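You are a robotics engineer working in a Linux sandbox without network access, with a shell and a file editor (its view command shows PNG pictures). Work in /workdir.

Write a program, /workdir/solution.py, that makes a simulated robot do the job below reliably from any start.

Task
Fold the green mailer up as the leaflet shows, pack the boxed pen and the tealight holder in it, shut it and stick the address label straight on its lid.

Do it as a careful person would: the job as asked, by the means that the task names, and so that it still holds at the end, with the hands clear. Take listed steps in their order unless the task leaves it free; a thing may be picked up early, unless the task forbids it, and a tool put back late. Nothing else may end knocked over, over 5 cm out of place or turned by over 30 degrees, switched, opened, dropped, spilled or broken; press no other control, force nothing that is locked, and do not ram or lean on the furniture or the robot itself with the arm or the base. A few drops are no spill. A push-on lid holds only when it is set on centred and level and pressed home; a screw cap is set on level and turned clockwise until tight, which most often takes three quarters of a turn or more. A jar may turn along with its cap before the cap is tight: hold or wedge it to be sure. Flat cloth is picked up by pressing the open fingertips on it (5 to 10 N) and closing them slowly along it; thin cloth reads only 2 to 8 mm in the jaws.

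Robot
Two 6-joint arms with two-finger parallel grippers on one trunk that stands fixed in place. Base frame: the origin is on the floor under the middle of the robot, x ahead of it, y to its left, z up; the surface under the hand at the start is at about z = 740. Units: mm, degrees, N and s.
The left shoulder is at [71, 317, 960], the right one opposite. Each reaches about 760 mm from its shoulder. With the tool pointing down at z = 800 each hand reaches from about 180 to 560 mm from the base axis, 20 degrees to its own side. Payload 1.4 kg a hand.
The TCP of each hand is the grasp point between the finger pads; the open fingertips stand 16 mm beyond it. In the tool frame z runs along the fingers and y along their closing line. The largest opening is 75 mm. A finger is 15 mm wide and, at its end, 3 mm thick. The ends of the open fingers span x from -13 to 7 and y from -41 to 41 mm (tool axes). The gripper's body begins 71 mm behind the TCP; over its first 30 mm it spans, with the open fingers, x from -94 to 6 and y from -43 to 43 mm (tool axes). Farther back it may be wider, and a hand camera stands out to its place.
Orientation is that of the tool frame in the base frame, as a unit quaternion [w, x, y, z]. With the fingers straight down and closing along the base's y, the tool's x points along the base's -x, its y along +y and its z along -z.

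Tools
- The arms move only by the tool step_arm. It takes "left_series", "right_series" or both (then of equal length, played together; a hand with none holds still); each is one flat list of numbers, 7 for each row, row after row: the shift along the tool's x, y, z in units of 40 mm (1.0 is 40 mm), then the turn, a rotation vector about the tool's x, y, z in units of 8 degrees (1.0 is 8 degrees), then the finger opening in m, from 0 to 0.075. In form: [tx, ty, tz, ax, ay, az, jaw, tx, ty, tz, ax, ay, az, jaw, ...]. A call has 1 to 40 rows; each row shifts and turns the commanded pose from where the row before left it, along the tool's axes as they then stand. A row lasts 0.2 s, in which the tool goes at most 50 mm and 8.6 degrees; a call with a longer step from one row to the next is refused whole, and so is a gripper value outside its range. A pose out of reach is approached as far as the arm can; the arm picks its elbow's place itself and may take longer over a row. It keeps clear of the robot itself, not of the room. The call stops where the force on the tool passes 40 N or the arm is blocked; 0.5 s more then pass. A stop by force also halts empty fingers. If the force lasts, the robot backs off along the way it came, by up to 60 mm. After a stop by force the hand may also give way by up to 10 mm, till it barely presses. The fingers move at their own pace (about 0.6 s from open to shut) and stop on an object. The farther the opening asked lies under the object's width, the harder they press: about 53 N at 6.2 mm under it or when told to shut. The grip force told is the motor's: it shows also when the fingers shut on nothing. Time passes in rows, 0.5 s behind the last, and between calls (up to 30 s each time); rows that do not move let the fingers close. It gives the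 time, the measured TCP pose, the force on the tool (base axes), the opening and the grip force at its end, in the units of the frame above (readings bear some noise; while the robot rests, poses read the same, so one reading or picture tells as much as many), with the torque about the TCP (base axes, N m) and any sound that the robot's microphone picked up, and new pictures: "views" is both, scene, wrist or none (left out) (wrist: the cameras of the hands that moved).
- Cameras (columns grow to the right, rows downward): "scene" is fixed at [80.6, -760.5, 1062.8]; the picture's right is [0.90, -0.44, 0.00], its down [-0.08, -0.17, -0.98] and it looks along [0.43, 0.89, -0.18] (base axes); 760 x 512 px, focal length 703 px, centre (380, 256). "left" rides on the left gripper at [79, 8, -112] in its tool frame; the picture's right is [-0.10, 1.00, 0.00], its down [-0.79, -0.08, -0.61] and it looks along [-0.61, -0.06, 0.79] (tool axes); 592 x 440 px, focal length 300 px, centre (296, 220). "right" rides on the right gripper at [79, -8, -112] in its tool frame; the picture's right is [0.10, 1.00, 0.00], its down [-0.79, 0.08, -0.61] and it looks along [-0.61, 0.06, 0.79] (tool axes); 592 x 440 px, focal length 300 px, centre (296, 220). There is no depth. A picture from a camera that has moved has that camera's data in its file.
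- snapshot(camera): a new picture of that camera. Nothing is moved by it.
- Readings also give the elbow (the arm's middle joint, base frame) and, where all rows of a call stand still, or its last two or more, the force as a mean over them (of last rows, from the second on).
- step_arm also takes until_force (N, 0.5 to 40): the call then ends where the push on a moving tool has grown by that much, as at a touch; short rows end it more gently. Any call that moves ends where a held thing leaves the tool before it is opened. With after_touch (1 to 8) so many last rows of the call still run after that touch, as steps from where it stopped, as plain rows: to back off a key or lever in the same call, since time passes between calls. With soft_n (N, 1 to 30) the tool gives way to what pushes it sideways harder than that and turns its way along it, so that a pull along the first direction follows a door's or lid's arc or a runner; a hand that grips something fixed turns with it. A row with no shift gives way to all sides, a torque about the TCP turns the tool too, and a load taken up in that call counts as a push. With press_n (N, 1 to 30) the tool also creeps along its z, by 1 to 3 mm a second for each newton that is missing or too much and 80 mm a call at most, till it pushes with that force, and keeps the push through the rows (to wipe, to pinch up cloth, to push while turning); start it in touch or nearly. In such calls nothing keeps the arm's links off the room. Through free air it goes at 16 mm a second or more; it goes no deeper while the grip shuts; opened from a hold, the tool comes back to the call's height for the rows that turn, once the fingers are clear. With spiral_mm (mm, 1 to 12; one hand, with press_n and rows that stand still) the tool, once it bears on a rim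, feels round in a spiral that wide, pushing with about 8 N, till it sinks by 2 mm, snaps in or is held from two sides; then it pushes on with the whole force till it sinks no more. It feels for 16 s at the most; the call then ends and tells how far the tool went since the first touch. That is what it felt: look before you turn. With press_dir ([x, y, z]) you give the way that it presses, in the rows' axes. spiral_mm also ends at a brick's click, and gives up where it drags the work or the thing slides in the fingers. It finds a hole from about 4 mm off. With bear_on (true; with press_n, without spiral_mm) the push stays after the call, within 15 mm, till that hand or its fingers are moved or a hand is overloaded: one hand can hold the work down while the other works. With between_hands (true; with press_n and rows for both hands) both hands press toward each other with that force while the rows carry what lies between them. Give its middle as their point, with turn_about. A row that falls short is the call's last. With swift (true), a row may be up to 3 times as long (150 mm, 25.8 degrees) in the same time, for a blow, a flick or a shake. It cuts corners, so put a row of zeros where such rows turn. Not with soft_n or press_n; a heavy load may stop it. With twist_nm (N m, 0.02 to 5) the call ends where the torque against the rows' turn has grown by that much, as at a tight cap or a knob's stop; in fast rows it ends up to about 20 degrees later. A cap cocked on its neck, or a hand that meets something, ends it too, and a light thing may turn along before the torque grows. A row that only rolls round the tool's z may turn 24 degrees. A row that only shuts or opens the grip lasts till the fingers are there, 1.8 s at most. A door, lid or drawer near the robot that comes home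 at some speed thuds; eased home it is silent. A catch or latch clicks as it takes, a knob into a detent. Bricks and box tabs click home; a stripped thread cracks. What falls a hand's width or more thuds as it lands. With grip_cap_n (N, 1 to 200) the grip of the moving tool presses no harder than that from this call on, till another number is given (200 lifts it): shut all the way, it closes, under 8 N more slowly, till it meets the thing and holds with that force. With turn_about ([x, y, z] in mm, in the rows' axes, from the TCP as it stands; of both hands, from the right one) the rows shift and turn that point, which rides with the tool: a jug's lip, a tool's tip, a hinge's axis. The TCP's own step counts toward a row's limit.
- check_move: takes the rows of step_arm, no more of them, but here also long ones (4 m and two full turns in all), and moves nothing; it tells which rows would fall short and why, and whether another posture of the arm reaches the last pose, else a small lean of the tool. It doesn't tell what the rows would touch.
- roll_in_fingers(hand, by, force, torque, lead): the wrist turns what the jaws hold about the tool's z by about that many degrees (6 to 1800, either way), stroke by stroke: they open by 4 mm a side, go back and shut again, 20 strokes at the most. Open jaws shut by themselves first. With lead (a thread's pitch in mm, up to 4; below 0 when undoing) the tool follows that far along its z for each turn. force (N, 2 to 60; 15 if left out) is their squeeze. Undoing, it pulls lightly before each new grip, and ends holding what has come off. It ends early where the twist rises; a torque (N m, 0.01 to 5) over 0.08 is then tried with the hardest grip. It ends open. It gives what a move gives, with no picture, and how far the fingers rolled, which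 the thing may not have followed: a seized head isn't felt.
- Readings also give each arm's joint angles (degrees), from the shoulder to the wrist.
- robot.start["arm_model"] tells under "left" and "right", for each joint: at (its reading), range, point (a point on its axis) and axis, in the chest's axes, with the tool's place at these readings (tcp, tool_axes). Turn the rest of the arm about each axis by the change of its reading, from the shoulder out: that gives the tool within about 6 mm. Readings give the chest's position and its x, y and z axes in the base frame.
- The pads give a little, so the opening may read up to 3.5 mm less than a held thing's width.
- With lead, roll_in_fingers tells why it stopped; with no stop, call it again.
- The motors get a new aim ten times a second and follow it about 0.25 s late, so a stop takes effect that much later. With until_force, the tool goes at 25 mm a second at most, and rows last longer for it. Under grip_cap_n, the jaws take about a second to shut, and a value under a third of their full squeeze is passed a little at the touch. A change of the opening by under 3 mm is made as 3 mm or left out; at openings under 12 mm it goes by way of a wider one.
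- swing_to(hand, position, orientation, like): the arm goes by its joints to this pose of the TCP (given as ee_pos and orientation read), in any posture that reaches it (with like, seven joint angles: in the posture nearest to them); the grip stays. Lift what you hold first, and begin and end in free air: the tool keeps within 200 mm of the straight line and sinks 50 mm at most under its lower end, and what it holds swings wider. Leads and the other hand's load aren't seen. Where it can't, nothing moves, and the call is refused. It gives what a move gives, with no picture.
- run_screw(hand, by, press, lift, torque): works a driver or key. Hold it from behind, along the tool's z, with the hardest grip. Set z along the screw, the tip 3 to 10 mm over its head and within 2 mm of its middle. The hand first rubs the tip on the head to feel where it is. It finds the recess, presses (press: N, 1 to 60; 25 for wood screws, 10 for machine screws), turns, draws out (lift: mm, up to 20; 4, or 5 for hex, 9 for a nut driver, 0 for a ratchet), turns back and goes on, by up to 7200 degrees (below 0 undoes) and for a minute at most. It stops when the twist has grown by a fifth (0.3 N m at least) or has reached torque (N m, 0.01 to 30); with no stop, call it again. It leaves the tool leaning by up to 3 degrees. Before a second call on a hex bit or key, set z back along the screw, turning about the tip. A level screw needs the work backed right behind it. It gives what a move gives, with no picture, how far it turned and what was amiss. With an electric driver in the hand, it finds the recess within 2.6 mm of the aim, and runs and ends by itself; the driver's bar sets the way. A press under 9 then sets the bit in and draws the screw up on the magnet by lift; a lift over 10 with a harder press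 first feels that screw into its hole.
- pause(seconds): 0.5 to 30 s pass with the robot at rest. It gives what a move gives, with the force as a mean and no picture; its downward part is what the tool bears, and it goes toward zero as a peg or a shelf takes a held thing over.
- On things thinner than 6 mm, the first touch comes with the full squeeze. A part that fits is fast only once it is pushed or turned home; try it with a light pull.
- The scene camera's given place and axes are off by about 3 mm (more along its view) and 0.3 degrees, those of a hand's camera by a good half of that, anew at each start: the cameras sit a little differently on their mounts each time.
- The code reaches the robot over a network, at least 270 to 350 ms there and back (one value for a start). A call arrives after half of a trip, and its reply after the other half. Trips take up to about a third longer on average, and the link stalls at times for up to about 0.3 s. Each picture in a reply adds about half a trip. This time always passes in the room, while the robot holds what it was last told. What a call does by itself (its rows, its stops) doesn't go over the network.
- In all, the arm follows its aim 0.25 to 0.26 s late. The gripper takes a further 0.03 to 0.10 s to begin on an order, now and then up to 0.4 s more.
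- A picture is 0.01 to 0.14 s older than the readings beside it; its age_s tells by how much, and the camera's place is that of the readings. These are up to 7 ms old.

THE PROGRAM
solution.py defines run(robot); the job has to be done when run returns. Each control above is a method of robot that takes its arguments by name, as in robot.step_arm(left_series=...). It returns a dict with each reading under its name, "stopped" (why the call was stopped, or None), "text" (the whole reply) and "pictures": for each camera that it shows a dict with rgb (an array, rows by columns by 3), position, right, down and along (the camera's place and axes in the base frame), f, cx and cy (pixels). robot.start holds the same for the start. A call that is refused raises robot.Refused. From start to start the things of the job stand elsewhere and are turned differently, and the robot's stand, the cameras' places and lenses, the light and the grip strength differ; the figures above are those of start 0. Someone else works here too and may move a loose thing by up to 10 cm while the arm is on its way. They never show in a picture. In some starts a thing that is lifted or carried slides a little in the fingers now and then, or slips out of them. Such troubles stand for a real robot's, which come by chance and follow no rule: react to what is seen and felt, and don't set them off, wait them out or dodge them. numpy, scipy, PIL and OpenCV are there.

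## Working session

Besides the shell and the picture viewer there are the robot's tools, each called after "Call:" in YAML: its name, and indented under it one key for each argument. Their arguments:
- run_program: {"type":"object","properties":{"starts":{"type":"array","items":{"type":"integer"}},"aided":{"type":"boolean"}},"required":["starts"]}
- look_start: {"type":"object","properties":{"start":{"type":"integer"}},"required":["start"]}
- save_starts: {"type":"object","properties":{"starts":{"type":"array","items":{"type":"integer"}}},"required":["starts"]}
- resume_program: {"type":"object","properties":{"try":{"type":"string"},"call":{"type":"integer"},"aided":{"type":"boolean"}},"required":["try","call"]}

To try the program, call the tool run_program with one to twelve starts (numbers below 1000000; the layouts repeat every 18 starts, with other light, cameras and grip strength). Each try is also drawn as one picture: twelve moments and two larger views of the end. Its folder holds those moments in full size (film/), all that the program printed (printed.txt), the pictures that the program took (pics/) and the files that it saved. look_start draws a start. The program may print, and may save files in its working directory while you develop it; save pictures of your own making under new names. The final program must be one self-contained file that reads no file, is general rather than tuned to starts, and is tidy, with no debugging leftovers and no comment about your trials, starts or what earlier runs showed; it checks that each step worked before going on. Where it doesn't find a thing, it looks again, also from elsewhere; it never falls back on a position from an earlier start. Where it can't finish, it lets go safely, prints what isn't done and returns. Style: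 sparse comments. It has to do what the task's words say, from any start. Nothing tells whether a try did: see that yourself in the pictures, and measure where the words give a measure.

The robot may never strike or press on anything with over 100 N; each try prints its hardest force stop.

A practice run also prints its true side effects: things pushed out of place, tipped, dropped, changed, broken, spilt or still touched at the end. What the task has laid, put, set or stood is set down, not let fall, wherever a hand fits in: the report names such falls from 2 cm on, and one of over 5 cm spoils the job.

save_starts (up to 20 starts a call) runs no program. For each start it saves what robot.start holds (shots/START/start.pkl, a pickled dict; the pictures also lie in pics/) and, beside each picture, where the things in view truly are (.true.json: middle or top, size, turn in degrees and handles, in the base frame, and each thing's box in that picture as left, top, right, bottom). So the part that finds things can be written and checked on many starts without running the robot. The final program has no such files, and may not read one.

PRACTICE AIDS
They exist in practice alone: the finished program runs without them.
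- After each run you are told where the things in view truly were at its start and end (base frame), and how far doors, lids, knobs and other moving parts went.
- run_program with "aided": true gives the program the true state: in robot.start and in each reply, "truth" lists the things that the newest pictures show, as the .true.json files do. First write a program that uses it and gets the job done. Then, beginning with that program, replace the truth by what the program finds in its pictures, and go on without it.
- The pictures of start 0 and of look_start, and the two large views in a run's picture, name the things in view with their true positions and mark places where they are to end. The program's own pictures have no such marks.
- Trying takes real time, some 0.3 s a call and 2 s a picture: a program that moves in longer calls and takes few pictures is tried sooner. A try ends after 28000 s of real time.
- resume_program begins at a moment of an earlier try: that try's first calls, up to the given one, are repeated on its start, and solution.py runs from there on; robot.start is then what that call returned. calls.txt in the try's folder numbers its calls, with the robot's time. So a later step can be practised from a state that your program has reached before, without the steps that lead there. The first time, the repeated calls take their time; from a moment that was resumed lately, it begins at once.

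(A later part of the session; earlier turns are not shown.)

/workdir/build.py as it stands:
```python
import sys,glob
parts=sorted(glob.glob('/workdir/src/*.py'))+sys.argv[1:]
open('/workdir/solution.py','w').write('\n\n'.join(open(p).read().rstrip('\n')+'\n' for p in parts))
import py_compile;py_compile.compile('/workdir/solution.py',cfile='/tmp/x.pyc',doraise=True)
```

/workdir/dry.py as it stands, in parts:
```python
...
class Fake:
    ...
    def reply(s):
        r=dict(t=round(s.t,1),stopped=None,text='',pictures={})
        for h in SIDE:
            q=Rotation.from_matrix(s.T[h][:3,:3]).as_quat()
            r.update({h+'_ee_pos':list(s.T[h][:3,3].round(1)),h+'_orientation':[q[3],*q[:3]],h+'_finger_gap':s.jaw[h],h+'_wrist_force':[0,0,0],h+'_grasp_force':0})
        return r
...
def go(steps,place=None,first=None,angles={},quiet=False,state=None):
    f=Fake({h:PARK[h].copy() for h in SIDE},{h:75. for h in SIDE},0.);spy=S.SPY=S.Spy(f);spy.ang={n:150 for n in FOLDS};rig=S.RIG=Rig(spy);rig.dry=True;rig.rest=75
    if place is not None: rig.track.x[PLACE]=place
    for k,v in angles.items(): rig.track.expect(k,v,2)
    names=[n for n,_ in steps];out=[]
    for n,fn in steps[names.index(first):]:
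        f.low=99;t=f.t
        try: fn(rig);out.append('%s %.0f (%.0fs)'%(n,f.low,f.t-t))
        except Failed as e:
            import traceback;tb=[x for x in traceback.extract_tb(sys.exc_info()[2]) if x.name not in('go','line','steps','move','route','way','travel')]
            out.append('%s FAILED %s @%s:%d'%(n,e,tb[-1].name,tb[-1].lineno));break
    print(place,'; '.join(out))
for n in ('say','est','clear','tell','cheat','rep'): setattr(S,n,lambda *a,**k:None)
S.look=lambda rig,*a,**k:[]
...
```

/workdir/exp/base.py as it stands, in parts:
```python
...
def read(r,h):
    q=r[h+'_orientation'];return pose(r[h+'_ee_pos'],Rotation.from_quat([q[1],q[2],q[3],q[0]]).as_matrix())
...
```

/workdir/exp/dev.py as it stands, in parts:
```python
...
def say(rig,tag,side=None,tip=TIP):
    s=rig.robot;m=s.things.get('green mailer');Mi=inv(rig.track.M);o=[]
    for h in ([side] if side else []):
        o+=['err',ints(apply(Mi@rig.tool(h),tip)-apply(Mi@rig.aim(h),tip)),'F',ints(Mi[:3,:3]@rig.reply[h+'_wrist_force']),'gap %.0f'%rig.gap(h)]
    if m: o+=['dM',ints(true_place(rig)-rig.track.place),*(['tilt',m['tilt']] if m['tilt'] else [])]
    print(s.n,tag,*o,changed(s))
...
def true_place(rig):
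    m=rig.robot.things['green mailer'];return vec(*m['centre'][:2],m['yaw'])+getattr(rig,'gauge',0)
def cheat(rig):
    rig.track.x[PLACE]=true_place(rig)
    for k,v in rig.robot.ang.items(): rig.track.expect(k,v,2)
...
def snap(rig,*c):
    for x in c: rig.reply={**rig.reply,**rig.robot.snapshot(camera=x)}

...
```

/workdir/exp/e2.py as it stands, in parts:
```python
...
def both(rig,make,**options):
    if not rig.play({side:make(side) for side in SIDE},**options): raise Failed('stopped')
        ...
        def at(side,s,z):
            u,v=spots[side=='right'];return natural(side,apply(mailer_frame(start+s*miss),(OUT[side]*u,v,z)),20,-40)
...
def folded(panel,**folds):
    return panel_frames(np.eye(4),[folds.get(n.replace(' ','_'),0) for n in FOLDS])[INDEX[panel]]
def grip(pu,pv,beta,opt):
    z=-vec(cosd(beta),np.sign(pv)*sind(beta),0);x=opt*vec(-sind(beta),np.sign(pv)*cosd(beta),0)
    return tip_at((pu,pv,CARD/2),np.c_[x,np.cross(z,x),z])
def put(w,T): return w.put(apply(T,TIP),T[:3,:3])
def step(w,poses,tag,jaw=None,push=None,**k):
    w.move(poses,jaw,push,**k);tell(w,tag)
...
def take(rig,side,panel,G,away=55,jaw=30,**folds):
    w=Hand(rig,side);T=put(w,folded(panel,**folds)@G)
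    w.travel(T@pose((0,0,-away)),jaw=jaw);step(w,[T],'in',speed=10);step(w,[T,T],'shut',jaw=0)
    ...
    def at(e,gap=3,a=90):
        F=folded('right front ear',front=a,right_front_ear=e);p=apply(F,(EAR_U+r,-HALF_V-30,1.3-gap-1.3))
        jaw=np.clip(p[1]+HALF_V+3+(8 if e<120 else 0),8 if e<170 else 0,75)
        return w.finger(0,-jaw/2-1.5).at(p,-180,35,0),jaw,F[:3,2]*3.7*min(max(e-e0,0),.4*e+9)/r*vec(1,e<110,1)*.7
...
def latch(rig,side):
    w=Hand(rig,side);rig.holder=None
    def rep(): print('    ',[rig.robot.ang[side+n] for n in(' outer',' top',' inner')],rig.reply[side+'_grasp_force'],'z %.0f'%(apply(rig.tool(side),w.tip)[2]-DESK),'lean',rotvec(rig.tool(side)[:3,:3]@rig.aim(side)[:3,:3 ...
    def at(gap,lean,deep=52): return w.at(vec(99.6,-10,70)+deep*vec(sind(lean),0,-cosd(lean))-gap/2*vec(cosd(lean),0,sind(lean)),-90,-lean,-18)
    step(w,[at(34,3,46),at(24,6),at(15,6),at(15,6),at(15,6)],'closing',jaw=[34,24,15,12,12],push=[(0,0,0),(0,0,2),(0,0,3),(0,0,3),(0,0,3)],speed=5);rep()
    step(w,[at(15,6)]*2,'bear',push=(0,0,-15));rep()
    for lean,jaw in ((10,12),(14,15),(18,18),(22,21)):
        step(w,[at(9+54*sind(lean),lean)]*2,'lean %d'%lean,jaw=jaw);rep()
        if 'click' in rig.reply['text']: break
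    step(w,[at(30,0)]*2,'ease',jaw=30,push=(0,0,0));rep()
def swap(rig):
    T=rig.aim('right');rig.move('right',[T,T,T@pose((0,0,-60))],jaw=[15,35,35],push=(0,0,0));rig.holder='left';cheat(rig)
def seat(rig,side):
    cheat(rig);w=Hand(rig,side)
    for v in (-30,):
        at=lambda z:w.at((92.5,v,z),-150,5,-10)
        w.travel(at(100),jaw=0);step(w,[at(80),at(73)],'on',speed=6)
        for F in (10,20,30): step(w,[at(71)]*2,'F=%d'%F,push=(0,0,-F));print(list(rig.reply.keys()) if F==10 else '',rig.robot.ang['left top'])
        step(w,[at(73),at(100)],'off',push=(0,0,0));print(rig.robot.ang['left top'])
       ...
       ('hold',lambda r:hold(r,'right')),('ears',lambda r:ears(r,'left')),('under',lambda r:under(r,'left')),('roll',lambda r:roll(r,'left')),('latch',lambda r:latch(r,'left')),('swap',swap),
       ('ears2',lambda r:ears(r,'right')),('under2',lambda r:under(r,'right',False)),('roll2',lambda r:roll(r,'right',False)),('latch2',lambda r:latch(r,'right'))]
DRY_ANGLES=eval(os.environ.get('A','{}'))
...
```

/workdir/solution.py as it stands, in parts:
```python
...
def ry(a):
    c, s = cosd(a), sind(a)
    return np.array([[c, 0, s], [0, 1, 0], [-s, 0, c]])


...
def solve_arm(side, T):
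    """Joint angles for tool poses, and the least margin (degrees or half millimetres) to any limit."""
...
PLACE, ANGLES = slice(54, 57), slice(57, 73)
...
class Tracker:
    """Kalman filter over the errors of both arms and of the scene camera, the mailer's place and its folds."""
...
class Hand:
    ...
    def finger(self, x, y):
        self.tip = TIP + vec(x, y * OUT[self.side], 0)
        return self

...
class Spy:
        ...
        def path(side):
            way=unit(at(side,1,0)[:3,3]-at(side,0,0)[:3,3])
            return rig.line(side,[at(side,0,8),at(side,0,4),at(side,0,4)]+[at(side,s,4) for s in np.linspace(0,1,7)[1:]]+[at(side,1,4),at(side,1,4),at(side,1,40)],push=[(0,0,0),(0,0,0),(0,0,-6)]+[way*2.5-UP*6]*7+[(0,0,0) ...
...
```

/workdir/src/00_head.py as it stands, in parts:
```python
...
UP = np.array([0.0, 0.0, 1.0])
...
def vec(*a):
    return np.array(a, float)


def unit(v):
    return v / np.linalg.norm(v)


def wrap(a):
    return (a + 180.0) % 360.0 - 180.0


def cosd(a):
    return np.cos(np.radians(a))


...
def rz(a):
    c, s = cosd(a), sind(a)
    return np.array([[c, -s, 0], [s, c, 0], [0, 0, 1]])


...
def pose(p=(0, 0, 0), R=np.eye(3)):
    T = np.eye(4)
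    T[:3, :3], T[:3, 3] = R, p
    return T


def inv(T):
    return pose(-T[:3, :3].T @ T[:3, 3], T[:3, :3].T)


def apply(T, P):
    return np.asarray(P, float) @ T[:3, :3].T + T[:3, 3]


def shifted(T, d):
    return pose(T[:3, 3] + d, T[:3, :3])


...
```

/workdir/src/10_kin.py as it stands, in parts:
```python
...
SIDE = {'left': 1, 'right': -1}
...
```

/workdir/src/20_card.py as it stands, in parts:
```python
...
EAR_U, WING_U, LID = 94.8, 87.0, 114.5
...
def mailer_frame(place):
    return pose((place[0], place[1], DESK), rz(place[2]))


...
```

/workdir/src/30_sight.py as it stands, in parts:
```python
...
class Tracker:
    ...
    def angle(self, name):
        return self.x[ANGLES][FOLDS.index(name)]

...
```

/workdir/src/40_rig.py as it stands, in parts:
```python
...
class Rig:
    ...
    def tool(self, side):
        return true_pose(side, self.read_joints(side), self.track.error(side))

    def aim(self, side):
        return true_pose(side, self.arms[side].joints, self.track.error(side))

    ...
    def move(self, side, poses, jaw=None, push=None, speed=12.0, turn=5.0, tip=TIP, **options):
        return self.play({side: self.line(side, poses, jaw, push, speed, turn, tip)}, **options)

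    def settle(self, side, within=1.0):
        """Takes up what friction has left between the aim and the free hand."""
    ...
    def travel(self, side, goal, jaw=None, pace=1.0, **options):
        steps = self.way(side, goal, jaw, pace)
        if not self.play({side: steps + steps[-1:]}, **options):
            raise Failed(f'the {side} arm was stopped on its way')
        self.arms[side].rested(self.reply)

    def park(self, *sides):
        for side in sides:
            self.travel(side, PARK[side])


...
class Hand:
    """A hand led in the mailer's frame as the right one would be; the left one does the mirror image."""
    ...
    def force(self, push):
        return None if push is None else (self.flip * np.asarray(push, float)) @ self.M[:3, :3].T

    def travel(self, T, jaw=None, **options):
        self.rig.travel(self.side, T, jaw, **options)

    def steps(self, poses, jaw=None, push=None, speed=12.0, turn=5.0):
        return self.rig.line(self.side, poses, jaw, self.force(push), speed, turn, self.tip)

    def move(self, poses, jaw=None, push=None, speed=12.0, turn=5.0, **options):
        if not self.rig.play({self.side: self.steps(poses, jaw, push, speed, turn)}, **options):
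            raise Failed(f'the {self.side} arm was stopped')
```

Call:
resume_program:
  try: "049_start3"
  call: 123
  aided: true

```text
start 3: the program ran to its end; ended at 310 s after 5 calls; force stops 1, the hardest at 40 N; side effects: ml box is still touched; ml box right inner is still touched; ml box left side is still touched; ml box left inner is still touched; picture: runs/051_start3/film.png
truly, at the start (base frame, mm): green mailer middle [384.0, -3.0, 741.0], turned -75.0 degrees; boxed pen middle [456.0, 402.0, 758.0], turned -58.0 degrees; green mailer inside top [387.0, -2.0, 743.0], turned -75.0 degrees; tealight holder middle [388.0, 339.0, 759.0], turned -60.0 degrees; address label middle [360.0, -433.0, 815.0], turned -111.0 degrees; green mailer right front ear middle [326.0, -144.0, 741.0], turned to -0.0 degrees (shut 90.0, open 0.0); green mailer front wall middle [294.0, -27.0, 741.0], turned to 0.0 degrees (shut 90.0, open 0.0); green mailer right outer wall middle [418.0, -131.0, 741.0], turned to -0.0 degrees (shut 90.0, open 0.0); green mailer left inner wall middle [330.0, 198.0, 741.0], turned to 0.0 degrees (shut 90.0, open 0.0); green mailer left wall top middle [339.0, 162.0, 741.0], turned to 0.0 degrees (shut 90.0, open 0.0); green mailer right wall top middle [428.0, -168.0, 741.0], turned to 0.0 degrees (shut 90.0, open 0.0); green mailer left outer wall middle [349.0, 126.0, 741.0], turned to -0.0 degrees (shut 90.0, open 0.0); green mailer right inner wall middle [437.0, -204.0, 741.0], turned to 0.0 degrees (shut 90.0, open 0.0); green mailer left back ear middle [441.0, 138.0, 741.0], turned to 0.0 degrees (shut 90.0, open 0.0); green mailer left front ear middle [263.0, 91.0, 741.0], turned to -0.0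 degrees (shut 90.0, open 0.0); green mailer right back ear middle [504.0, -96.0, 741.0], turned to 0.0 degrees (shut 90.0, open 0.0)
truly, at the end (base frame, mm): green mailer middle [428.0, -5.0, 742.0], turned -93.0 degrees; boxed pen middle [456.0, 402.0, 758.0], turned -58.0 degrees; tealight holder middle [389.0, 339.0, 759.0], turned -60.0 degrees; address label middle [360.0, -433.0, 815.0], turned -111.0 degrees; green mailer left front ear middle [399.0, 91.0, 776.0], turned to 89.8 degrees (shut 90.0, open 0.0); green mailer right front ear middle [390.0, -98.0, 776.0], turned to 89.5 degrees (shut 90.0, open 0.0); green mailer left inner wall middle [432.0, 87.0, 778.0], turned to 99.9 degrees (shut 90.0, open 0.0); green mailer left outer wall middle [432.0, 93.0, 776.0], turned to 90.3 degrees (shut 90.0, open 0.0); green mailer right outer wall middle [423.0, -103.0, 776.0], turned to 89.7 degrees (shut 90.0, open 0.0); green mailer right inner wall middle [424.0, -97.0, 778.0], turned to 98.4 degrees (shut 90.0, open 0.0); green mailer left wall top middle [432.0, 89.0, 811.0], turned to 80.5 degrees (shut 90.0, open 0.0); green mailer right wall top middle [423.0, -100.0, 811.0], turned to 81.7 degrees (shut 90.0, open 0.0); green mailer right back ear middle [457.0, -102.0, 776.0], turned to 89.5 degrees (shut 90.0, open 0.0); green mailer left back ear middle [466.0, 88.0, 776.0], turned to 89.8 degrees (shut 90.0, open 0.0); green mailer front wall middle [368.0, -2.0, 776.0], turned to 87.9 degrees (shut 90.0, open 0.0); green mailer back wall middle [488.0, -8.0, 776.0], turned to 87.8 degrees (shut 90.0, open 0.0)
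truly, parts that move: green mailer right front ear turns from 90 (shut) to 0 (open) degrees: -0 at the start, -0 to 90 on the way, 89.5 at the end; green mailer front wall turns from 90 (shut) to 0 (open) degrees: 0 at the start, 0 to 87.9 on the way, 87.9 at the end; green mailer right outer wall turns from 90 (shut) to 0 (open) degrees: -0 at the start, -0 to 90.4 on the way, 89.7 at the end; green mailer left inner wall turns from 90 (shut) to 0 (open) degrees: 0 at the start, 0 to 100 on the way, 99.9 at the end; green mailer left wall top turns from 90 (shut) to 0 (open) degrees: 0 at the start, 0 to 80.7 on the way, 80.5 at the end; green mailer right wall top turns from 90 (shut) to 0 (open) degrees: 0 at the start, 0 to 99.3 on the way, 81.7 at the end; green mailer left outer wall turns from 90 (shut) to 0 (open) degrees: -0 at the start, -0 to 90.3 on the way, 90.3 at the end; green mailer right inner wall turns from 90 (shut) to 0 (open) degrees: 0 at the start, 0 to 103.4 on the way, 98.4 at the end
resume 300.2_[4 off 0.3
   ! 124 stopped in row 9 (right hand): the held thing left the tool;
   ! 125 heard: click, click
125 closing err -1,5,7 F 2,-1,1 gap 11 dM 2,1,0 Rfe=90 front=87 Ro=90 Li=99 Lt=80 Rt=79 Lo=90 Ri=100 Lbe=89 Lfe=89 Rbe=90 back=86
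     [90.4, 79.9, 100.4] 13.9 z 24 lean [ 0.1 -1.1 -0.1]
126 bear err -1,3,5 F 1,-1,18 gap 11 dM 2,1,0 
     [90.4, 79.9, 100.4] 12.8 z 22 lean [ 0.3 -0.6 -0.2]
127 lean 10 err -2,3,4 F 4,-3,16 gap 13 dM 2,1,0 
     [90.4, 80.1, 100.2] 10.8 z 21 lean [ 0.9 -0.5 -0.1]
   ! 128 stopped in row 2 (right hand): the force on the tool passed  FL [-0.5, -0.2, -0.1] FR [1.1, 0.9, 0.8] stops so far: 1, the hardest at 40 N
ERROR Failed('the right arm was stopped') <lambda>:1186 latch:1172 step:1072 move:833
```

```bash
cd /workdir && python3 - <<'E'
s=open('exp/e2.py').read()
a=s.index("    step(w,[at(15,6)]*2,'bear'");b=s.index('def swap')
s=s[:a]+'''    for lean,F in ((7,18),(7,29),(5,29),(3,29),(1,29)):
        if 'click' in rig.reply['text']: break
        step(w,[at(12,lean)]*2,'lean %d'%lean,push=(0,0,-F));rep()
    P=at(9,0);step(w,[P,P,P],'ease',jaw=[12,0,0],push=(0,0,-8));rig.gripped=rig.tool(side)
'''+s[b:]
s=s.replace("[at(34,3,46),at(24,6),at(15,6),at(15,6),at(15,6)]","[at(34,3,46),at(24,7),at(15,7),at(15,7),at(15,7)]")
open('exp/e2.py','w').write(s)
E
python3 build.py exp/dev.py exp/e2.py
```

```text
(no output)
```

Call:
resume_program:
  try: "043_start3"
  call: 98
  aided: true

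```text
start 3: the program ran to its end; ended at 314 s after 31 calls; force stops 0; side effects: ml box is still touched; ml box left side is still touched; ml box left inner is still touched; picture: runs/052_start3/film.png
truly, at the start (base frame, mm): green mailer middle [384.0, -3.0, 741.0], turned -75.0 degrees; boxed pen middle [456.0, 402.0, 758.0], turned -58.0 degrees; green mailer inside top [387.0, -2.0, 743.0], turned -75.0 degrees; tealight holder middle [388.0, 339.0, 759.0], turned -60.0 degrees; address label middle [360.0, -433.0, 815.0], turned -111.0 degrees; green mailer right front ear middle [326.0, -144.0, 741.0], turned to -0.0 degrees (shut 90.0, open 0.0); green mailer front wall middle [294.0, -27.0, 741.0], turned to 0.0 degrees (shut 90.0, open 0.0); green mailer right outer wall middle [418.0, -131.0, 741.0], turned to -0.0 degrees (shut 90.0, open 0.0); green mailer left inner wall middle [330.0, 198.0, 741.0], turned to 0.0 degrees (shut 90.0, open 0.0); green mailer left wall top middle [339.0, 162.0, 741.0], turned to 0.0 degrees (shut 90.0, open 0.0); green mailer right wall top middle [428.0, -168.0, 741.0], turned to 0.0 degrees (shut 90.0, open 0.0); green mailer left outer wall middle [349.0, 126.0, 741.0], turned to -0.0 degrees (shut 90.0, open 0.0); green mailer right inner wall middle [437.0, -204.0, 741.0], turned to 0.0 degrees (shut 90.0, open 0.0); green mailer left back ear middle [441.0, 138.0, 741.0], turned to 0.0 degrees (shut 90.0, open 0.0); green mailer left front ear middle [263.0, 91.0, 741.0], turned to -0.0 degrees (shut 90.0, open 0.0); green mailer right back ear middle [504.0, -96.0, 741.0], turned to 0.0 degrees (shut 90.0, open 0.0)
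truly, at the end (base frame, mm): green mailer middle [432.0, -4.0, 741.0], turned -93.0 degrees; boxed pen middle [456.0, 402.0, 758.0], turned -58.0 degrees; green mailer inside top [436.0, -4.0, 743.0], turned -93.0 degrees; tealight holder middle [389.0, 339.0, 759.0], turned -60.0 degrees; address label middle [354.0, -443.0, 815.0], turned -107.0 degrees; green mailer left front ear middle [403.0, 92.0, 776.0], turned to 89.9 degrees (shut 90.0, open 0.0); green mailer left outer wall middle [437.0, 94.0, 776.0], turned to 90.3 degrees (shut 90.0, open 0.0); green mailer left inner wall middle [437.0, 87.0, 778.0], turned to 99.7 degrees (shut 90.0, open 0.0); green mailer right outer wall middle [426.0, -137.0, 742.0], turned to -0.0 degrees (shut 90.0, open 0.0); green mailer right front ear middle [357.0, -120.0, 774.0], turned to -20.0 degrees (shut 90.0, open 0.0); green mailer left wall top middle [437.0, 90.0, 811.0], turned to 80.7 degrees (shut 90.0, open 0.0); green mailer left back ear middle [471.0, 89.0, 776.0], turned to 89.9 degrees (shut 90.0, open 0.0); green mailer right wall top middle [424.0, -175.0, 742.0], turned to 0.8 degrees (shut 90.0, open 0.0); green mailer right back ear middle [488.0, -128.0, 775.0], turned to -3.6 degrees (shut 90.0, open 0.0); green mailer front wall middle [372.0, -1.0, 776.0], turned to 88.0 degrees (shut 90.0, open 0.0); green mailer right inner wall middle [422.0, -212.0, 743.0], turned to 0.9 degrees (shut 90.0, open 0.0)
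truly, parts that move: green mailer right front ear turns from 90 (shut) to 0 (open) degrees: -0 at the start, -20 to -0 on the way, -20 at the end; green mailer front wall turns from 90 (shut) to 0 (open) degrees: 0 at the start, 0 to 88 on the way, 88 at the end; green mailer right outer wall turns from 90 (shut) to 0 (open) degrees: -0 at the start, -0.4 to 0.9 on the way, -0 at the end; green mailer left inner wall turns from 90 (shut) to 0 (open) degrees: 0 at the start, 0 to 109.4 on the way, 99.7 at the end; green mailer left wall top turns from 90 (shut) to 0 (open) degrees: 0 at the start, 0 to 81.6 on the way, 80.7 at the end; green mailer right wall top turns from 90 (shut) to 0 (open) degrees: 0 at the start, 0 to 1.2 on the way, 0.8 at the end; green mailer left outer wall turns from 90 (shut) to 0 (open) degrees: -0 at the start, -0 to 90.4 on the way, 90.3 at the end; green mailer right inner wall turns from 90 (shut) to 0 (open) degrees: 0 at the start, 0 to 0.9 on the way, 0.9 at the end
 4 lean [-0.6  1.  -0.3]
102 ease err -1,-3,-13 F 3,2,1 gap 8 dM 2,0,-1 front=87
== latch done: call 102 t 255
== swap done: call 103 t 259
   ! 104 the left forearm leant on something, up to 4 N
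   ! 105 the left forearm leant on something, up to 4 N
105 behind err -7,8,81 F 5,-5,13 gap 2 dM 11,3,4 Rbe=-3 back=83 Rw=-2
   ! 106 the left forearm leant on something, up to 10 N
106 e=90 err 12,48,80 F 15,6,10 gap 6 dM 13,13,4 Rw=21
   ! 107 the left forearm leant on something, up to 9 N
107 e=135 err 20,55,79 F 14,-4,10 gap 6 dM 24,29,9 Rw=29
   ! 108 the left forearm leant on something, up to 11 N
108 off err -13,11,38 F -5,1,-1 gap 4 dM -11,-11,-3 tilt 1 Rw=2
   ! 109 the left forearm leant on something, up to 10 N
   ! 110 the left forearm leant on something, up to 9 N
110 behind err 0,77,77 F 17,4,23 gap 7 dM -26,13,-12 tilt 2 back=85 Rw=23
   ! 111 the left forearm leant on something, up to 9 N
111 e=90 err 3,54,75 F 13,1,14 gap 6 dM -7,28,0 tilt 3 Lt=81 back=84 Rw=25
   ! 112 the left forearm leant on something, up to 6 N
112 e=130 err 6,61,75 F 17,1,14 gap 7 dM 4,40,4 tilt 3 Li=98 Rw=45
   ! 113 the left forearm leant on something, up to 7 N
113 off err -10,35,33 F -7,7,-1 gap 5 dM -35,-6,-9 tilt 2 back=87 Rw=13
== ears2 done: call 113 t 280
   ! 114 the left forearm leant on something, up to 4 N
115 lifted err -3,-3,-2 F 0,-4,2 gap 8 dM 43,21,12 tilt 5 
116 under err -4,13,4 F 1,0,-2 gap 7 dM 43,21,12 tilt 5 
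117 down err -3,-4,-1 F -1,1,13 gap 8 dM 44,22,12 
== under2 done: call 117 t 289
118 k=2 err -2,7,12 F -1,-3,0 gap 20 dM 0,0,0 
119 k=4 err 0,5,16 F 1,0,-1 gap 40 dM 0,0,0 Rw=20
120 k=6 err -3,0,14 F 2,-3,0 gap 60 dM 0,0,0 
121 k=8 err 4,16,20 F 2,0,7 gap 54 dM 0,0,0 lid=-3 Rw=11
122 k=10 err -1,2,9 F 2,-2,0 gap 39 dM 0,0,0 Rw=14
== roll2 done: call 122 t 300
123 closing err -5,14,22 F -1,1,-1 gap 12 dM 0,0,0 Rw=12
     [0.1, 0.8, 0.9] 0.1 z 39 lean [ 3.2 -4.7  1. ]
124 lean 7 err 12,-8,-14 F 0,-1,5 gap 12 dM 0,0,0 
     [-0.0, 0.8, 0.9] 0.0 z 3 lean [0.6 0.7 0.6]
125 lean 7 err 12,-10,-16 F 0,-1,17 gap 12 dM 0,0,0 
     [0.0, 0.8, 0.9] 0.1 z 2 lean [0.5 0.9 0.8]
126 lean 5 err 14,-9,-16 F -2,2,17 gap 12 dM 0,0,0 
     [0.0, 0.8, 0.9] 0.1 z 2 lean [-0.2  0.8  0.6]
127 lean 3 err 15,-10,-16 F -1,0,18 gap 12 dM 0,0,0 
     [0.0, 0.8, 0.9] 0.1 z 2 lean [-0.5  1.3  0.3]
128 lean 1 err 17,-10,-17 F 0,0,18 gap 12 dM 0,0,0 
     [0.0, 0.8, 0.9] 0.1 z 1 lean [-0.8  1.1  0.5]
129 ease err 11,-4,-7 F 0,0,-2 gap 0 dM 0,0,0 
== latch2 done: call 129 t 313
```

```bash
cd /workdir && head -12 runs/052_start3/printed.txt
```

```text
resume 247.0_[4 off 0.3
   ! 99 stopped in row 9 (left hand): the held thing left the tool; 
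100 closing err 2,-1,10 F -2,-3,2 gap 12 dM 2,0,-1 Rfe=-20 front=83 Li=109 Lt=70 Lo=90 Lbe=90 Lfe=90 back=90
     [90.3, 70.6, 109.4] 2.4 z 27 lean [-0.7  0.1 -0.3]
   ! 101 heard: click, click
101 lean 7 err 2,-4,-13 F -2,-1,12 gap 13 dM 2,0,-1 Li=100 Lt=80
     [90.4, 80.0, 100.3] 7.1 z 4 lean [-0.6  1.  -0.3]
102 ease err -1,-3,-13 F 3,2,1 gap 8 dM 2,0,-1 front=87
== latch done: call 102 t 255
== swap done: call 103 t 259
   ! 104 the left forearm leant on something, up to 4 N
   ! 105 the left forearm leant on something, up to 4 N
```

View /workdir/runs/052_start3/film.png

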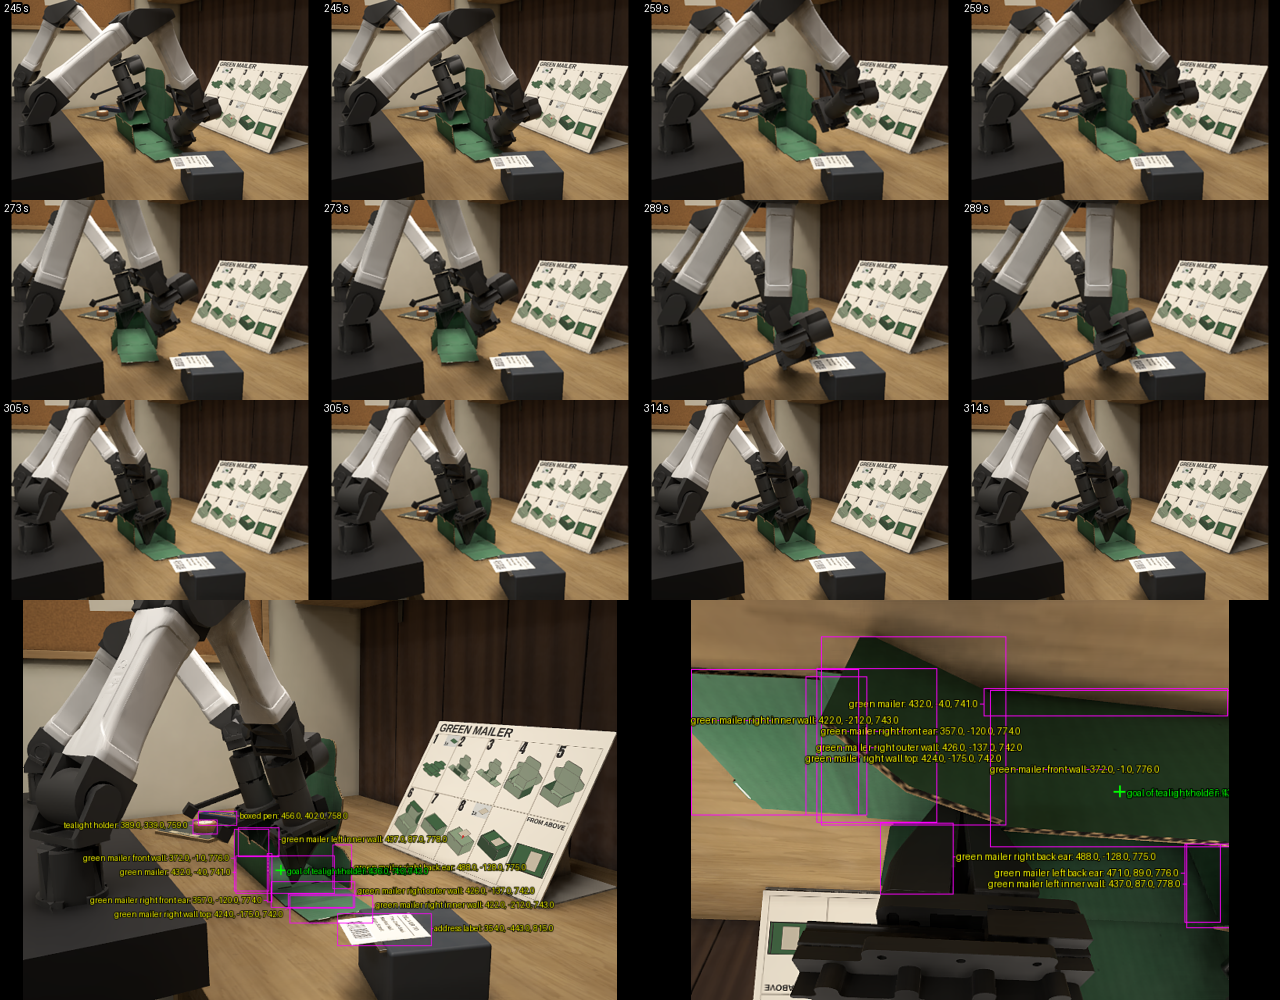

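```bash
cd /workdir
python3 - <<'E'
s=open('exp/e2.py').read()
b=s.index('def seat');c=s.index('STEPS=')
s=s[:b]+'''def let_go(rig):
    rig.holder=None
    for side in SIDE:
        T=rig.tool(side);rig.move(side,[T,T,T@pose((0,0,-85))],jaw=[15,30,30],push=(0,0,0));rig.park(side)
    cheat(rig)
def thing(rig,name):
    t=rig.robot.things[name];return mailer_frame(vec(*t['centre'][:2],t['yaw'])+rig.gauge)
def where(rig,name):
    t=rig.robot.things[name];P=apply(inv(mailer_frame(true_place(rig)-rig.gauge)),t['centre']);print('   ',name,P,wrap(t['yaw']-rig.robot.things['green mailer']['yaw']),t.get('tilt'))
def fetch(rig,M,camera,back,jaw):
    w=Hand(rig,'left',M);at=lambda z:w.at((0,0,z),camera,0,back)
    w.travel(at(75),jaw=jaw);w.move([at(34)]);rig.settle('left');step(w,[at(14)],'down',speed=6)
    step(w,[at(14)]*6,'shut',jaw=0,grip_cap_n=20);step(w,[at(125)],'up',speed=20)
def pen(rig):
    fetch(rig,thing(rig,'boxed pen'),0,0,68);cheat(rig)
    w=Hand(rig,'left');at=lambda v,z:w.at((0,v,z),0,0,0)
    w.travel(at(6,115),pace=.6);w.move([at(6,30)]);rig.settle('left');step(w,[at(6,8),at(6,7)],'set',push=[(0,0,0),(0,0,-3)],speed=5)
    step(w,[at(6,8),at(6,8),at(6,32),at(-25,32),at(-25,11)],'open',jaw=[47,47,47,0,0],push=(0,0,0),grip_cap_n=200);where(rig,'boxed pen')
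    step(w,[at(12,11),at(12,11),at(5,11),at(0,110)],'pushed',speed=8,views='both');where(rig,'boxed pen');cheat(rig)
def tealight(rig):
    M=thing(rig,'tealight holder');M[:3,:3]=rz(-60)
    fetch(rig,M,-90,-18,75);cheat(rig)
    w=Hand(rig,'left');at=lambda z:w.at((0,-18,z),-90,0,-18)
    w.travel(at(115),pace=.6);w.move([at(35)]);rig.settle('left');step(w,[at(8),at(7)],'set',push=[(0,0,0),(0,0,-3)],speed=5)
    step(w,[at(8),at(8),at(110)],'open',jaw=68,push=(0,0,0),grip_cap_n=200,views='both');where(rig,'tealight holder');where(rig,'boxed pen');cheat(rig)
def take_wall(rig,side):
    w=Hand(rig,side);at=lambda z:w.at((95,-20,z),-90,0,-25)
    w.travel(at(100),jaw=35);step(w,[at(38)],'wall');step(w,[at(38)]*3,'shut',jaw=0,push=[(0,0,0),(0,0,0),(0,0,-10)]);rig.holder=side
GT=grip(56,277,45,-1)
def crease_tuck(rig):
    take_wall(rig,'left');cheat(rig);b=rig.track.angle('back');take(rig,'right','tuck',GT,jaw=40,back=b,lid=rig.track.angle('lid'));w=Hand(rig,'right');rig.holder=None
    at=lambda t:put(w,folded('tuck',back=b,lid=min(8,t/5),tuck=t)@GT)
    for T in ((30,60),(90,112),(90,62)): step(w,[at(t) for t in T],'t=%d'%T[-1],push=[(0,max(0,t-62*(T[0]>T[1]))/30,0) for t in T])
    T=rig.aim('right');rig.move('right',[T,T,T@pose((0,0,-60))],jaw=[15,35,35],push=(0,0,0),views='scene');say(rig,'off')
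    T=rig.tool('left');rig.move('left',[T,T,T@pose((0,0,-60))],jaw=[15,30,30],push=(0,0,0));cheat(rig)
def wings(rig):
    cheat(rig);b=rig.track.angle('back');H={s:Hand(rig,s) for s in SIDE}
    def at(side,w,L,gap=0):
        F=folded('right wing',back=b,lid=L,right_wing=w);N=min(1,w/15)*(2+w/22)
        return H[side].at(apply(F,(WING_U+42,200,-gap-4*cosd(min(w,90))-2)),0,58,0),F[:3,2]*N+vec(0,0,-1-L/18)
    for s in SIDE: H[s].travel(shifted(at(s,0,0,16)[0],H[s].force((45,0,30))),jaw=0)
    both(rig,lambda s:H[s].steps([at(s,0,0,16)[0]]))
    for W in (((0,0),(15,3),(30,6)),((45,8),(60,8),(75,8)),((88,8),(97,10)),((97,20),(97,30)),((97,40),(95,50))):
        both(rig,lambda s:H[s].steps([at(s,*x)[0] for x in W],push=[at(s,*x)[1] for x in W]));say(rig,'w,L=%d,%d'%W[-1],'right')
        if W[-1][1] in (10,50): snap(rig,'scene')
    both(rig,lambda s:H[s].steps([at(s,90,50,8)[0],shifted(at(s,90,50,40)[0],UP*40)],push=(0,0,0)));say(rig,'off')
    rig.park('left');cheat(rig)
def tuck(rig):
    cheat(rig);w=Hand(rig,'right');b=rig.track.angle('back');L0=rig.track.angle('lid');t0=rig.track.angle('tuck')
    def at(L,t,up=0):
        A=apply(folded('tuck',back=b,lid=L,tuck=t),(0,242.5+32,0));B=apply(folded('lid',back=b,lid=L),(0,242.5-42,0));y=unit(A-B);R=np.c_[vec(1,0,0),y,np.cross(vec(1,0,0),y)]
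        return w.put((A+B)/2-up*R[:,2],R),np.linalg.norm(A-B)
    w.travel(at(L0,t0,45)[0],jaw=at(L0,t0)[1]);w.move([at(L0,t0,22)[0]]);rig.settle('right');step(w,[at(L0,t0,0)[0]]*2,'on',push=[(0,0,0),(0,0,-4)],speed=6)
    for W in (((52,75),(52,90)),((52,103),(52,113)),((60,113),(68,110))):
        step(w,[at(*x)[0] for x in W],'L,t=%d,%d'%W[-1],jaw=[at(*x)[1] for x in W],push=(0,0,-4));snap(rig,'scene')
    P=at(68,110)[0];step(w,[P,P,at(68,110,50)[0]],'off',jaw=[55,62,62],push=[(0,0,-4),(0,0,0),(0,0,0)],views='scene');cheat(rig)
def shut(rig):
    cheat(rig);w=Hand(rig,'right');b=rig.track.angle('back');L0=rig.track.angle('lid')
    at=lambda L,up=0:w.at(apply(folded('lid',back=b,lid=L),(0,225,-up)),-60,0,-10)
    w.travel(at(L0,30),jaw=0);step(w,[at(L0,3),at(80),at(86)],'down',push=[(0,0,0),(0,0,-8),(0,0,-12)],speed=6)
    step(w,[at(92)]*2,'home',push=(0,0,-20));step(w,[at(90),at(90,50)],'off',push=(0,0,0));rig.park('right');snap(rig,'scene');say(rig,'end');print(rig.robot.ang)
'''+s[c:]
s=s.replace("('latch2',lambda r:latch(r,'right'))","('latch2',lambda r:latch(r,'right')),\n       ('let_go',let_go),('pen',pen),('tealight',tealight),('crease_tuck',crease_tuck),('wings',wings),('tuck',tuck),('shut',shut)")
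s=s.replace("    def rep(): print('    ',[rig.robot.ang[side+n]","    def rep(): pass #print('    ',[rig.robot.ang[side+n]")
open('exp/e2.py','w').write(s)
s=open('dry.py').read()
s=s.replace("rig.rest=75","rig.rest=75;rig.gauge=0;spy.things={'boxed pen':dict(centre=[456,402,758],yaw=-58),'tealight holder':dict(centre=[389,339,759],yaw=-60),'address label':dict(centre=[360,-433,815],yaw=-111)}").replace("'cheat','rep')","'cheat','rep','where')")
open('dry.py','w').write(s)
E
python3 build.py exp/dev.py exp/e2.py; A="{'back':88,'front':88}" python3 dry.py pen 428,-5,-93 400,0,-90 | cut -c1-200;  A="{'back':88,'front':88,'lid':50,'tuck':58}" python3 dry.py tuck 428,-5,-93 | tail -1
```

```text
(428, -5, -93) pen 0 (33s); tealight 7 (31s); crease_tuck FAILED the right arm does not reach there @step:1072
(400, 0, -90) pen 9 (33s); tealight 11 (31s); crease_tuck FAILED the right arm does not reach there @step:1072
(428, -5, -93) tuck FAILED the right arm does not reach there @tuck:1228
```

```bash
cd /workdir && cat > tmp/h2.py <<'E'
import sys;sys.path.insert(0,'/workdir')
from solution import *
np.set_printoptions(precision=0,suppress=True,linewidth=200)
class R: pass
rig=R();rig.track=Tracker()
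for place in [(428,-5,-93),(390,0,-90),(400,0,-105)]:
  rig.track.x[PLACE]=place;w=Hand(rig,'right');print(place)
  for opt in (-1,1):
   for beta in (30,45,60):
    G=grip(56,277,beta,opt);Q=[solve_arm('right',put(w,folded('tuck',back=88,lid=L,tuck=t)@G)@pose((0,0,-d))) for t,L,d in ((0,0,55),(0,0,0),(60,8,0),(90,5,0),(110,0,0),(62,8,60))]
    print('  ',opt,beta,[int(m) for q,m in Q],Q[4][0])
  def at(L,t,up=0,s=1):
        A=apply(folded('tuck',back=88,lid=L,tuck=t),(0,242.5+32,0));B=apply(folded('lid',back=88,lid=L),(0,242.5-42,0));y=unit(A-B)*s;R=np.c_[vec(s,0,0),y,np.cross(vec(s,0,0),y)]
        return w.put((A+B)/2-up*R[:,2],R)
  print('  corner',[solve_arm('right',at(*x)) for x in ((50,58,45),(52,113),(68,110),(68,110,50))])
E
python3 tmp/h2.py
```

```text
(428, -5, -93)
   -1 30 [25, 31, 25, -14, -31, 15] [  22.   55.  143. -119.   36.   99.]
   -1 45 [11, 22, 25, -16, -36, 13] [  32.   59.  143. -125.   12.  100.]
   -1 60 [-12, 6, 30, -14, -37, 19] [  41.   61.  139. -126.  -12.  103.]
   1 30 [19, 7, 19, -3, -18, 24] [  10.   50.  133. -106.   47.  -84.]
   1 45 [16, 9, 19, -10, -29, 18] [  16.   53.  140. -117.   27.  -84.]
   1 60 [6, 8, 17, -16, -37, 14] [  24.   57.  143. -126.    4.  -82.]
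  corner [(array([ 39.,  69.,  14., 110.,  11.,  49.]), np.float64(-25.21136220132314)), (array([45., 50., 57., 69., -4., 42.]), np.float64(18.395040041617307)), (array([ 51.,  40.,  83.,  44., -16.,  38.]), np.float64(44.0695499122575)), (array([ 53.,  35.,  81.,  52., -17.,  36.]), np.float64(35.834392567253445))]
(390, 0, -90)
   -1 30 [25, 30, 19, -20, -38, 10] [  24.   56.  149. -126.   36.   99.]
   -1 45 [14, 28, 19, -23, -43, 8] [  35.   60.  149. -132.   11.  100.]
   -1 60 [0, 14, 24, -20, -44, 14] [  45.   62.  144. -132.  -13.  103.]
   1 30 [23, 10, 20, -7, -23, 23] [  12.   50.  138. -112.   49.  -85.]
   1 45 [19, 11, 19, -16, -35, 12] [  17.   54.  145. -123.   28.  -84.]
   1 60 [9, 9, 17, -22, -44, 9] [  26.   59.  148. -132.    5.  -82.]
  corner [(array([ 43.,  68.,  14., 111.,  12.,  49.]), np.float64(-22.624165336004765)), (array([49., 43., 70., 63., -4., 41.]), np.float64(24.644377010152724)), (array([ 55.,  35.,  92.,  41., -17.,  37.]), np.float64(47.08327655854109)), (array([ 57.,  30.,  89.,  50., -17.,  35.]), np.float64(38.363669214465176))]
(400, 0, -105)
   -1 30 [34, 38, 15, -23, -40, 3] [  34.   57.  153. -129.   12.  104.]
   -1 45 [34, 45, 21, -20, -42, 10] [  45.   60.  148. -131.  -13.  106.]
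   -1 60 [15, 26, 30, -15, -42, 23] [  52.   62.  139. -130.  -35.  110.]
   1 30 [-2, -14, 13, -16, -29, 8] [  16.   48.  150. -118.   30.  -79.]
   1 45 [0, -7, 12, -22, -41, 4] [  25.   55.  152. -130.    6.  -78.]
   1 60 [-2, -6, 7, -24, -49, 6] [  36.   60.  151. -137.  -19.  -75.]
  corner [(array([ 40.,  68.,  14., 108.,  14.,  36.]), np.float64(-19.80413305699524)), (array([48., 49., 59., 69., -5., 27.]), np.float64(18.980602131404183)), (array([ 54.,  43.,  78.,  51., -19.,  22.]), np.float64(36.675613056344844)), (array([ 56.,  39.,  73.,  60., -19.,  20.]), np.float64(27.707601363895208))]
```

```bash
cd /workdir && python3 - <<'E'
s=open('exp/e2.py').read()
a=s.index("    at=lambda t:put(w,folded('tuck'");b=s.index("    T=rig.tool('left');rig.move('left',[T,T,T@pose((0,0,-60))]")
s=s[:a]+'''    F=lambda t:folded('tuck',back=b,lid=min(4,t/5),tuck=t)
    step(w,[put(w,F(t)@GT) for t in (25,50,70)],'t=70',push=[(0,t/25,0) for t in (25,50,70)])
    R=(F(70)@GT)[:3,:3];at=lambda t,jaw,up=0:w.finger(0,-jaw/2*np.sign(R[2,1])*-1).put(apply(F(t),(56,279,-up)),R)
    def go(T,J,N,tag,up=0):
        P=[at(t,j,up) for t,j in zip(T,J)];step(w,P,tag,jaw=J,push=[F(t)[:3,2]*n+F(t)[:3,1]*-n*k for t,(n,k) in zip(T,N)])
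    go((78,90),(14,26),((9,.4),(12,.3)),'t=90');go((102,115),(36,44),((13,.15),(15,0)),'t=115');snap(rig,'scene')
    go((95,70),(44,44),((7,.2),(0,0)),'t=70');go((55,),(44,),((0,0),),'off',6)
    T=rig.aim('right');rig.move('right',[T@pose((0,0,-60))],push=(0,0,0),views='scene');say(rig,'off')
'''+s[b:]
s=s.replace("(0,242.5+32,0));B=apply(folded('lid',back=b,lid=L),(0,242.5-42,0));y=unit(A-B);R=np.c_[vec(1,0,0),y,np.cross(vec(1,0,0),y)]","(0,242.5+37,0));B=apply(folded('lid',back=b,lid=L),(0,242.5-35,0));y=unit(A-B);R=np.c_[vec(1,0,0),y,np.cross(vec(1,0,0),y)]@ry(-25)")
s=s.replace("at(L0,t0,45)[0],jaw","at(L0,t0,38)[0],jaw")
open('exp/e2.py','w').write(s)
E
sed -i 's/return w.put((A+B)\/2-up\*R\[:,2\],R),np.linalg.norm(A-B)/return w.put((A+B)\/2-(up+2)*R[:,2],R),np.linalg.norm(A-B)/' exp/e2.py
python3 build.py exp/dev.py exp/e2.py; A="{'back':88,'front':88}" python3 dry.py crease_tuck 428,-5,-93 400,0,-90 | cut -c1-200;  A="{'back':88,'front':88,'lid':50,'tuck':58}" python3 dry.py tuck 428,-5,-93 | tail -1; python3 -c "
from solution import *
np.set_printoptions(precision=2,suppress=True)
print((folded('tuck',back=88,lid=4,tuck=70)@GT));y=vec(0,-1,0);print(np.c_[vec(1,0,0),y,np.cross(vec(1,0,0),y)]@ry(-25))"
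```

```text
(428, -5, -93) crease_tuck 11 (35s); wings 9 (34s); tuck FAILED the right arm does not reach there @tuck:1233
(400, 0, -90) crease_tuck 7 (35s); wings 7 (33s); tuck FAILED the right arm does not reach there @tuck:1233
(428, -5, -93) tuck 17 (16s); shut 4 (16s)
[[  0.71   0.    -0.71  67.67]
 [  0.67  -0.31   0.67  13.5 ]
 [ -0.22  -0.95  -0.22 198.95]
 [  0.     0.     0.     1.  ]]
[[ 0.91  0.   -0.42]
 [ 0.   -1.    0.  ]
 [-0.42  0.   -0.91]]
```

Call:
resume_program:
  try: "049_start3"
  call: 123
  aided: true

```text
start 3: the program ran to its end; ended at 337 s after 16 calls; force stops 0; side effects: ml pen is still touched; picture: runs/053_start3/film.png
truly, at the start (base frame, mm): green mailer middle [384.0, -3.0, 741.0], turned -75.0 degrees; boxed pen middle [456.0, 402.0, 758.0], turned -58.0 degrees; green mailer inside top [387.0, -2.0, 743.0], turned -75.0 degrees; tealight holder middle [388.0, 339.0, 759.0], turned -60.0 degrees; address label middle [360.0, -433.0, 815.0], turned -111.0 degrees; green mailer right front ear middle [326.0, -144.0, 741.0], turned to -0.0 degrees (shut 90.0, open 0.0); green mailer front wall middle [294.0, -27.0, 741.0], turned to 0.0 degrees (shut 90.0, open 0.0); green mailer right outer wall middle [418.0, -131.0, 741.0], turned to -0.0 degrees (shut 90.0, open 0.0); green mailer left inner wall middle [330.0, 198.0, 741.0], turned to 0.0 degrees (shut 90.0, open 0.0); green mailer left wall top middle [339.0, 162.0, 741.0], turned to 0.0 degrees (shut 90.0, open 0.0); green mailer right wall top middle [428.0, -168.0, 741.0], turned to 0.0 degrees (shut 90.0, open 0.0); green mailer left outer wall middle [349.0, 126.0, 741.0], turned to -0.0 degrees (shut 90.0, open 0.0); green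 mailer right inner wall middle [437.0, -204.0, 741.0], turned to 0.0 degrees (shut 90.0, open 0.0); green mailer left back ear middle [441.0, 138.0, 741.0], turned to 0.0 degrees (shut 90.0, open 0.0); green mailer left front ear middle [263.0, 91.0, 741.0], turned to -0.0 degrees (shut 90.0, open 0.0); green mailer right back ear middle [504.0, -96.0, 741.0], turned to 0.0 degrees (shut 90.0, open 0.0)
truly, at the end (base frame, mm): green mailer middle [428.0, -6.0, 741.0], turned -93.0 degrees; boxed pen middle [457.0, 403.0, 879.0], turned -58.0 degrees; green mailer inside top [432.0, -6.0, 743.0], turned -93.0 degrees; tealight holder middle [389.0, 339.0, 759.0], turned -60.0 degrees; address label middle [360.0, -433.0, 815.0], turned -111.0 degrees; order board middle [413.0, 376.0, 744.0], turned -60.0 degrees; label feeder middle [397.0, -448.0, 777.0], turned -111.0 degrees; green mailer right lid wing middle [485.0, -121.0, 868.0], turned to -1.0 degrees (shut 90.0, open 0.0); green mailer left lid wing middle [495.0, 104.0, 868.0], turned to 1.1 degrees (shut 90.0, open 0.0); green mailer right wall top middle [423.0, -101.0, 811.0], turned to 81.3 degrees (shut 90.0, open 0.0); green mailer right outer wall middle [423.0, -104.0, 776.0], turned to 89.6 degrees (shut 90.0, open 0.0); green mailer right inner wall middle [423.0, -97.0, 778.0], turned to 98.0 degrees (shut 90.0, open 0.0); green mailer left wall top middle [432.0, 89.0, 811.0], turned to 79.4 degrees (shut 90.0, open 0.0); green mailer left outer wall middle [432.0, 93.0, 776.0], turned to 89.7 degrees (shut 90.0, open 0.0); green mailer right back ear middle [456.0, -102.0, 775.0], turned to 89.5 degrees (shut 90.0, open 0.0); green mailer left back ear middle [466.0, 88.0, 775.0], turned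 to 89.5 degrees (shut 90.0, open 0.0)
truly, parts that move: green mailer right front ear turns from 90 (shut) to 0 (open) degrees: -0 at the start, -0 to 90 on the way, 89.5 at the end; green mailer front wall turns from 90 (shut) to 0 (open) degrees: 0 at the start, 0 to 88.9 on the way, 88.9 at the end; green mailer right outer wall turns from 90 (shut) to 0 (open) degrees: -0 at the start, -0 to 90.4 on the way, 89.6 at the end; green mailer left inner wall turns from 90 (shut) to 0 (open) degrees: 0 at the start, 0 to 100 on the way, 99.9 at the end; green mailer left wall top turns from 90 (shut) to 0 (open) degrees: 0 at the start, 0 to 80.7 on the way, 79.4 at the end; green mailer right wall top turns from 90 (shut) to 0 (open) degrees: 0 at the start, 0 to 99.3 on the way, 81.3 at the end; green mailer left outer wall turns from 90 (shut) to 0 (open) degrees: -0 at the start, -0 to 90.3 on the way, 89.7 at the end; green mailer right inner wall turns from 90 (shut) to 0 (open) degrees: 0 at the start, 0 to 110.2 on the way, 98 at the end
resume 300.2_[4 off 0.3
   ! 124 stopped in row 9 (right hand): the held thing left the tool;
125 closing err -3,3,7 F 2,-2,1 gap 12 dM 3,2,0 Rfe=90 front=87 Ro=90 Li=99 Lt=80 Rt=69 Lo=90 Ri=110 Lbe=89 Lfe=89 Rbe=90 back=86
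   ! 126 heard: click, click
126 lean 7 err -3,0,-9 F 0,1,12 gap 12 dM 3,1,0 Rt=81 Ri=98
127 ease err 3,0,-15 F -2,3,0 gap 8 dM 2,0,0 
== latch2 done: call 127 t 309
== let_go done: call 131 t 321
137 down err 0,3,5 F -1,-1,1 gap 68 dM 0,0,0 front=88 back=88
138 shut err 0,1,2 F -1,1,1 gap 39 dM 0,0,0 
139 up err -3,4,12 F 0,-1,-2 gap 39 dM 0,0,0 
ERROR Failed('the left arm does not reach there') pen:1192 travel:826 travel:791 way:782 route:745
```

```bash
cd /workdir && python3 - <<'E'
s=open('exp/e2.py').read()
s=s.replace("def fetch(rig,M,camera,back,jaw):\n    w=Hand(rig,'left',M);at=lambda z:w.at((0,0,z),camera,0,back)","def fetch(rig,M,camera,out,back,jaw):\n    w=Hand(rig,'left',M);at=lambda z:w.at((0,0,z),camera,out,back)")
s=s.replace("'boxed pen'),0,0,68)","'boxed pen'),0,20,0,68)").replace("w.at((0,v,z),0,0,0)","w.at((0,v,z),0,20,0)").replace("fetch(rig,M,-90,-18,75)","fetch(rig,M,-90,0,-22,75)").replace("w.at((0,-18,z),-90,0,-18)","w.at((0,-18,z),-90,0,-22)")
s=s.replace("at(6,115)","at(6,105)").replace("w.travel(at(115),pace=.6)","w.travel(at(105),pace=.6)")
open('exp/e2.py','w').write(s)
E
python3 build.py exp/dev.py exp/e2.py; A="{'back':88,'front':88}" python3 dry.py pen 428,-5,-93 | cut -c1-200
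```

```text
(428, -5, -93) pen 26 (33s); tealight 25 (30s); crease_tuck 11 (34s); wings 9 (34s); tuck FAILED the right arm does not reach there @tuck:1233
```

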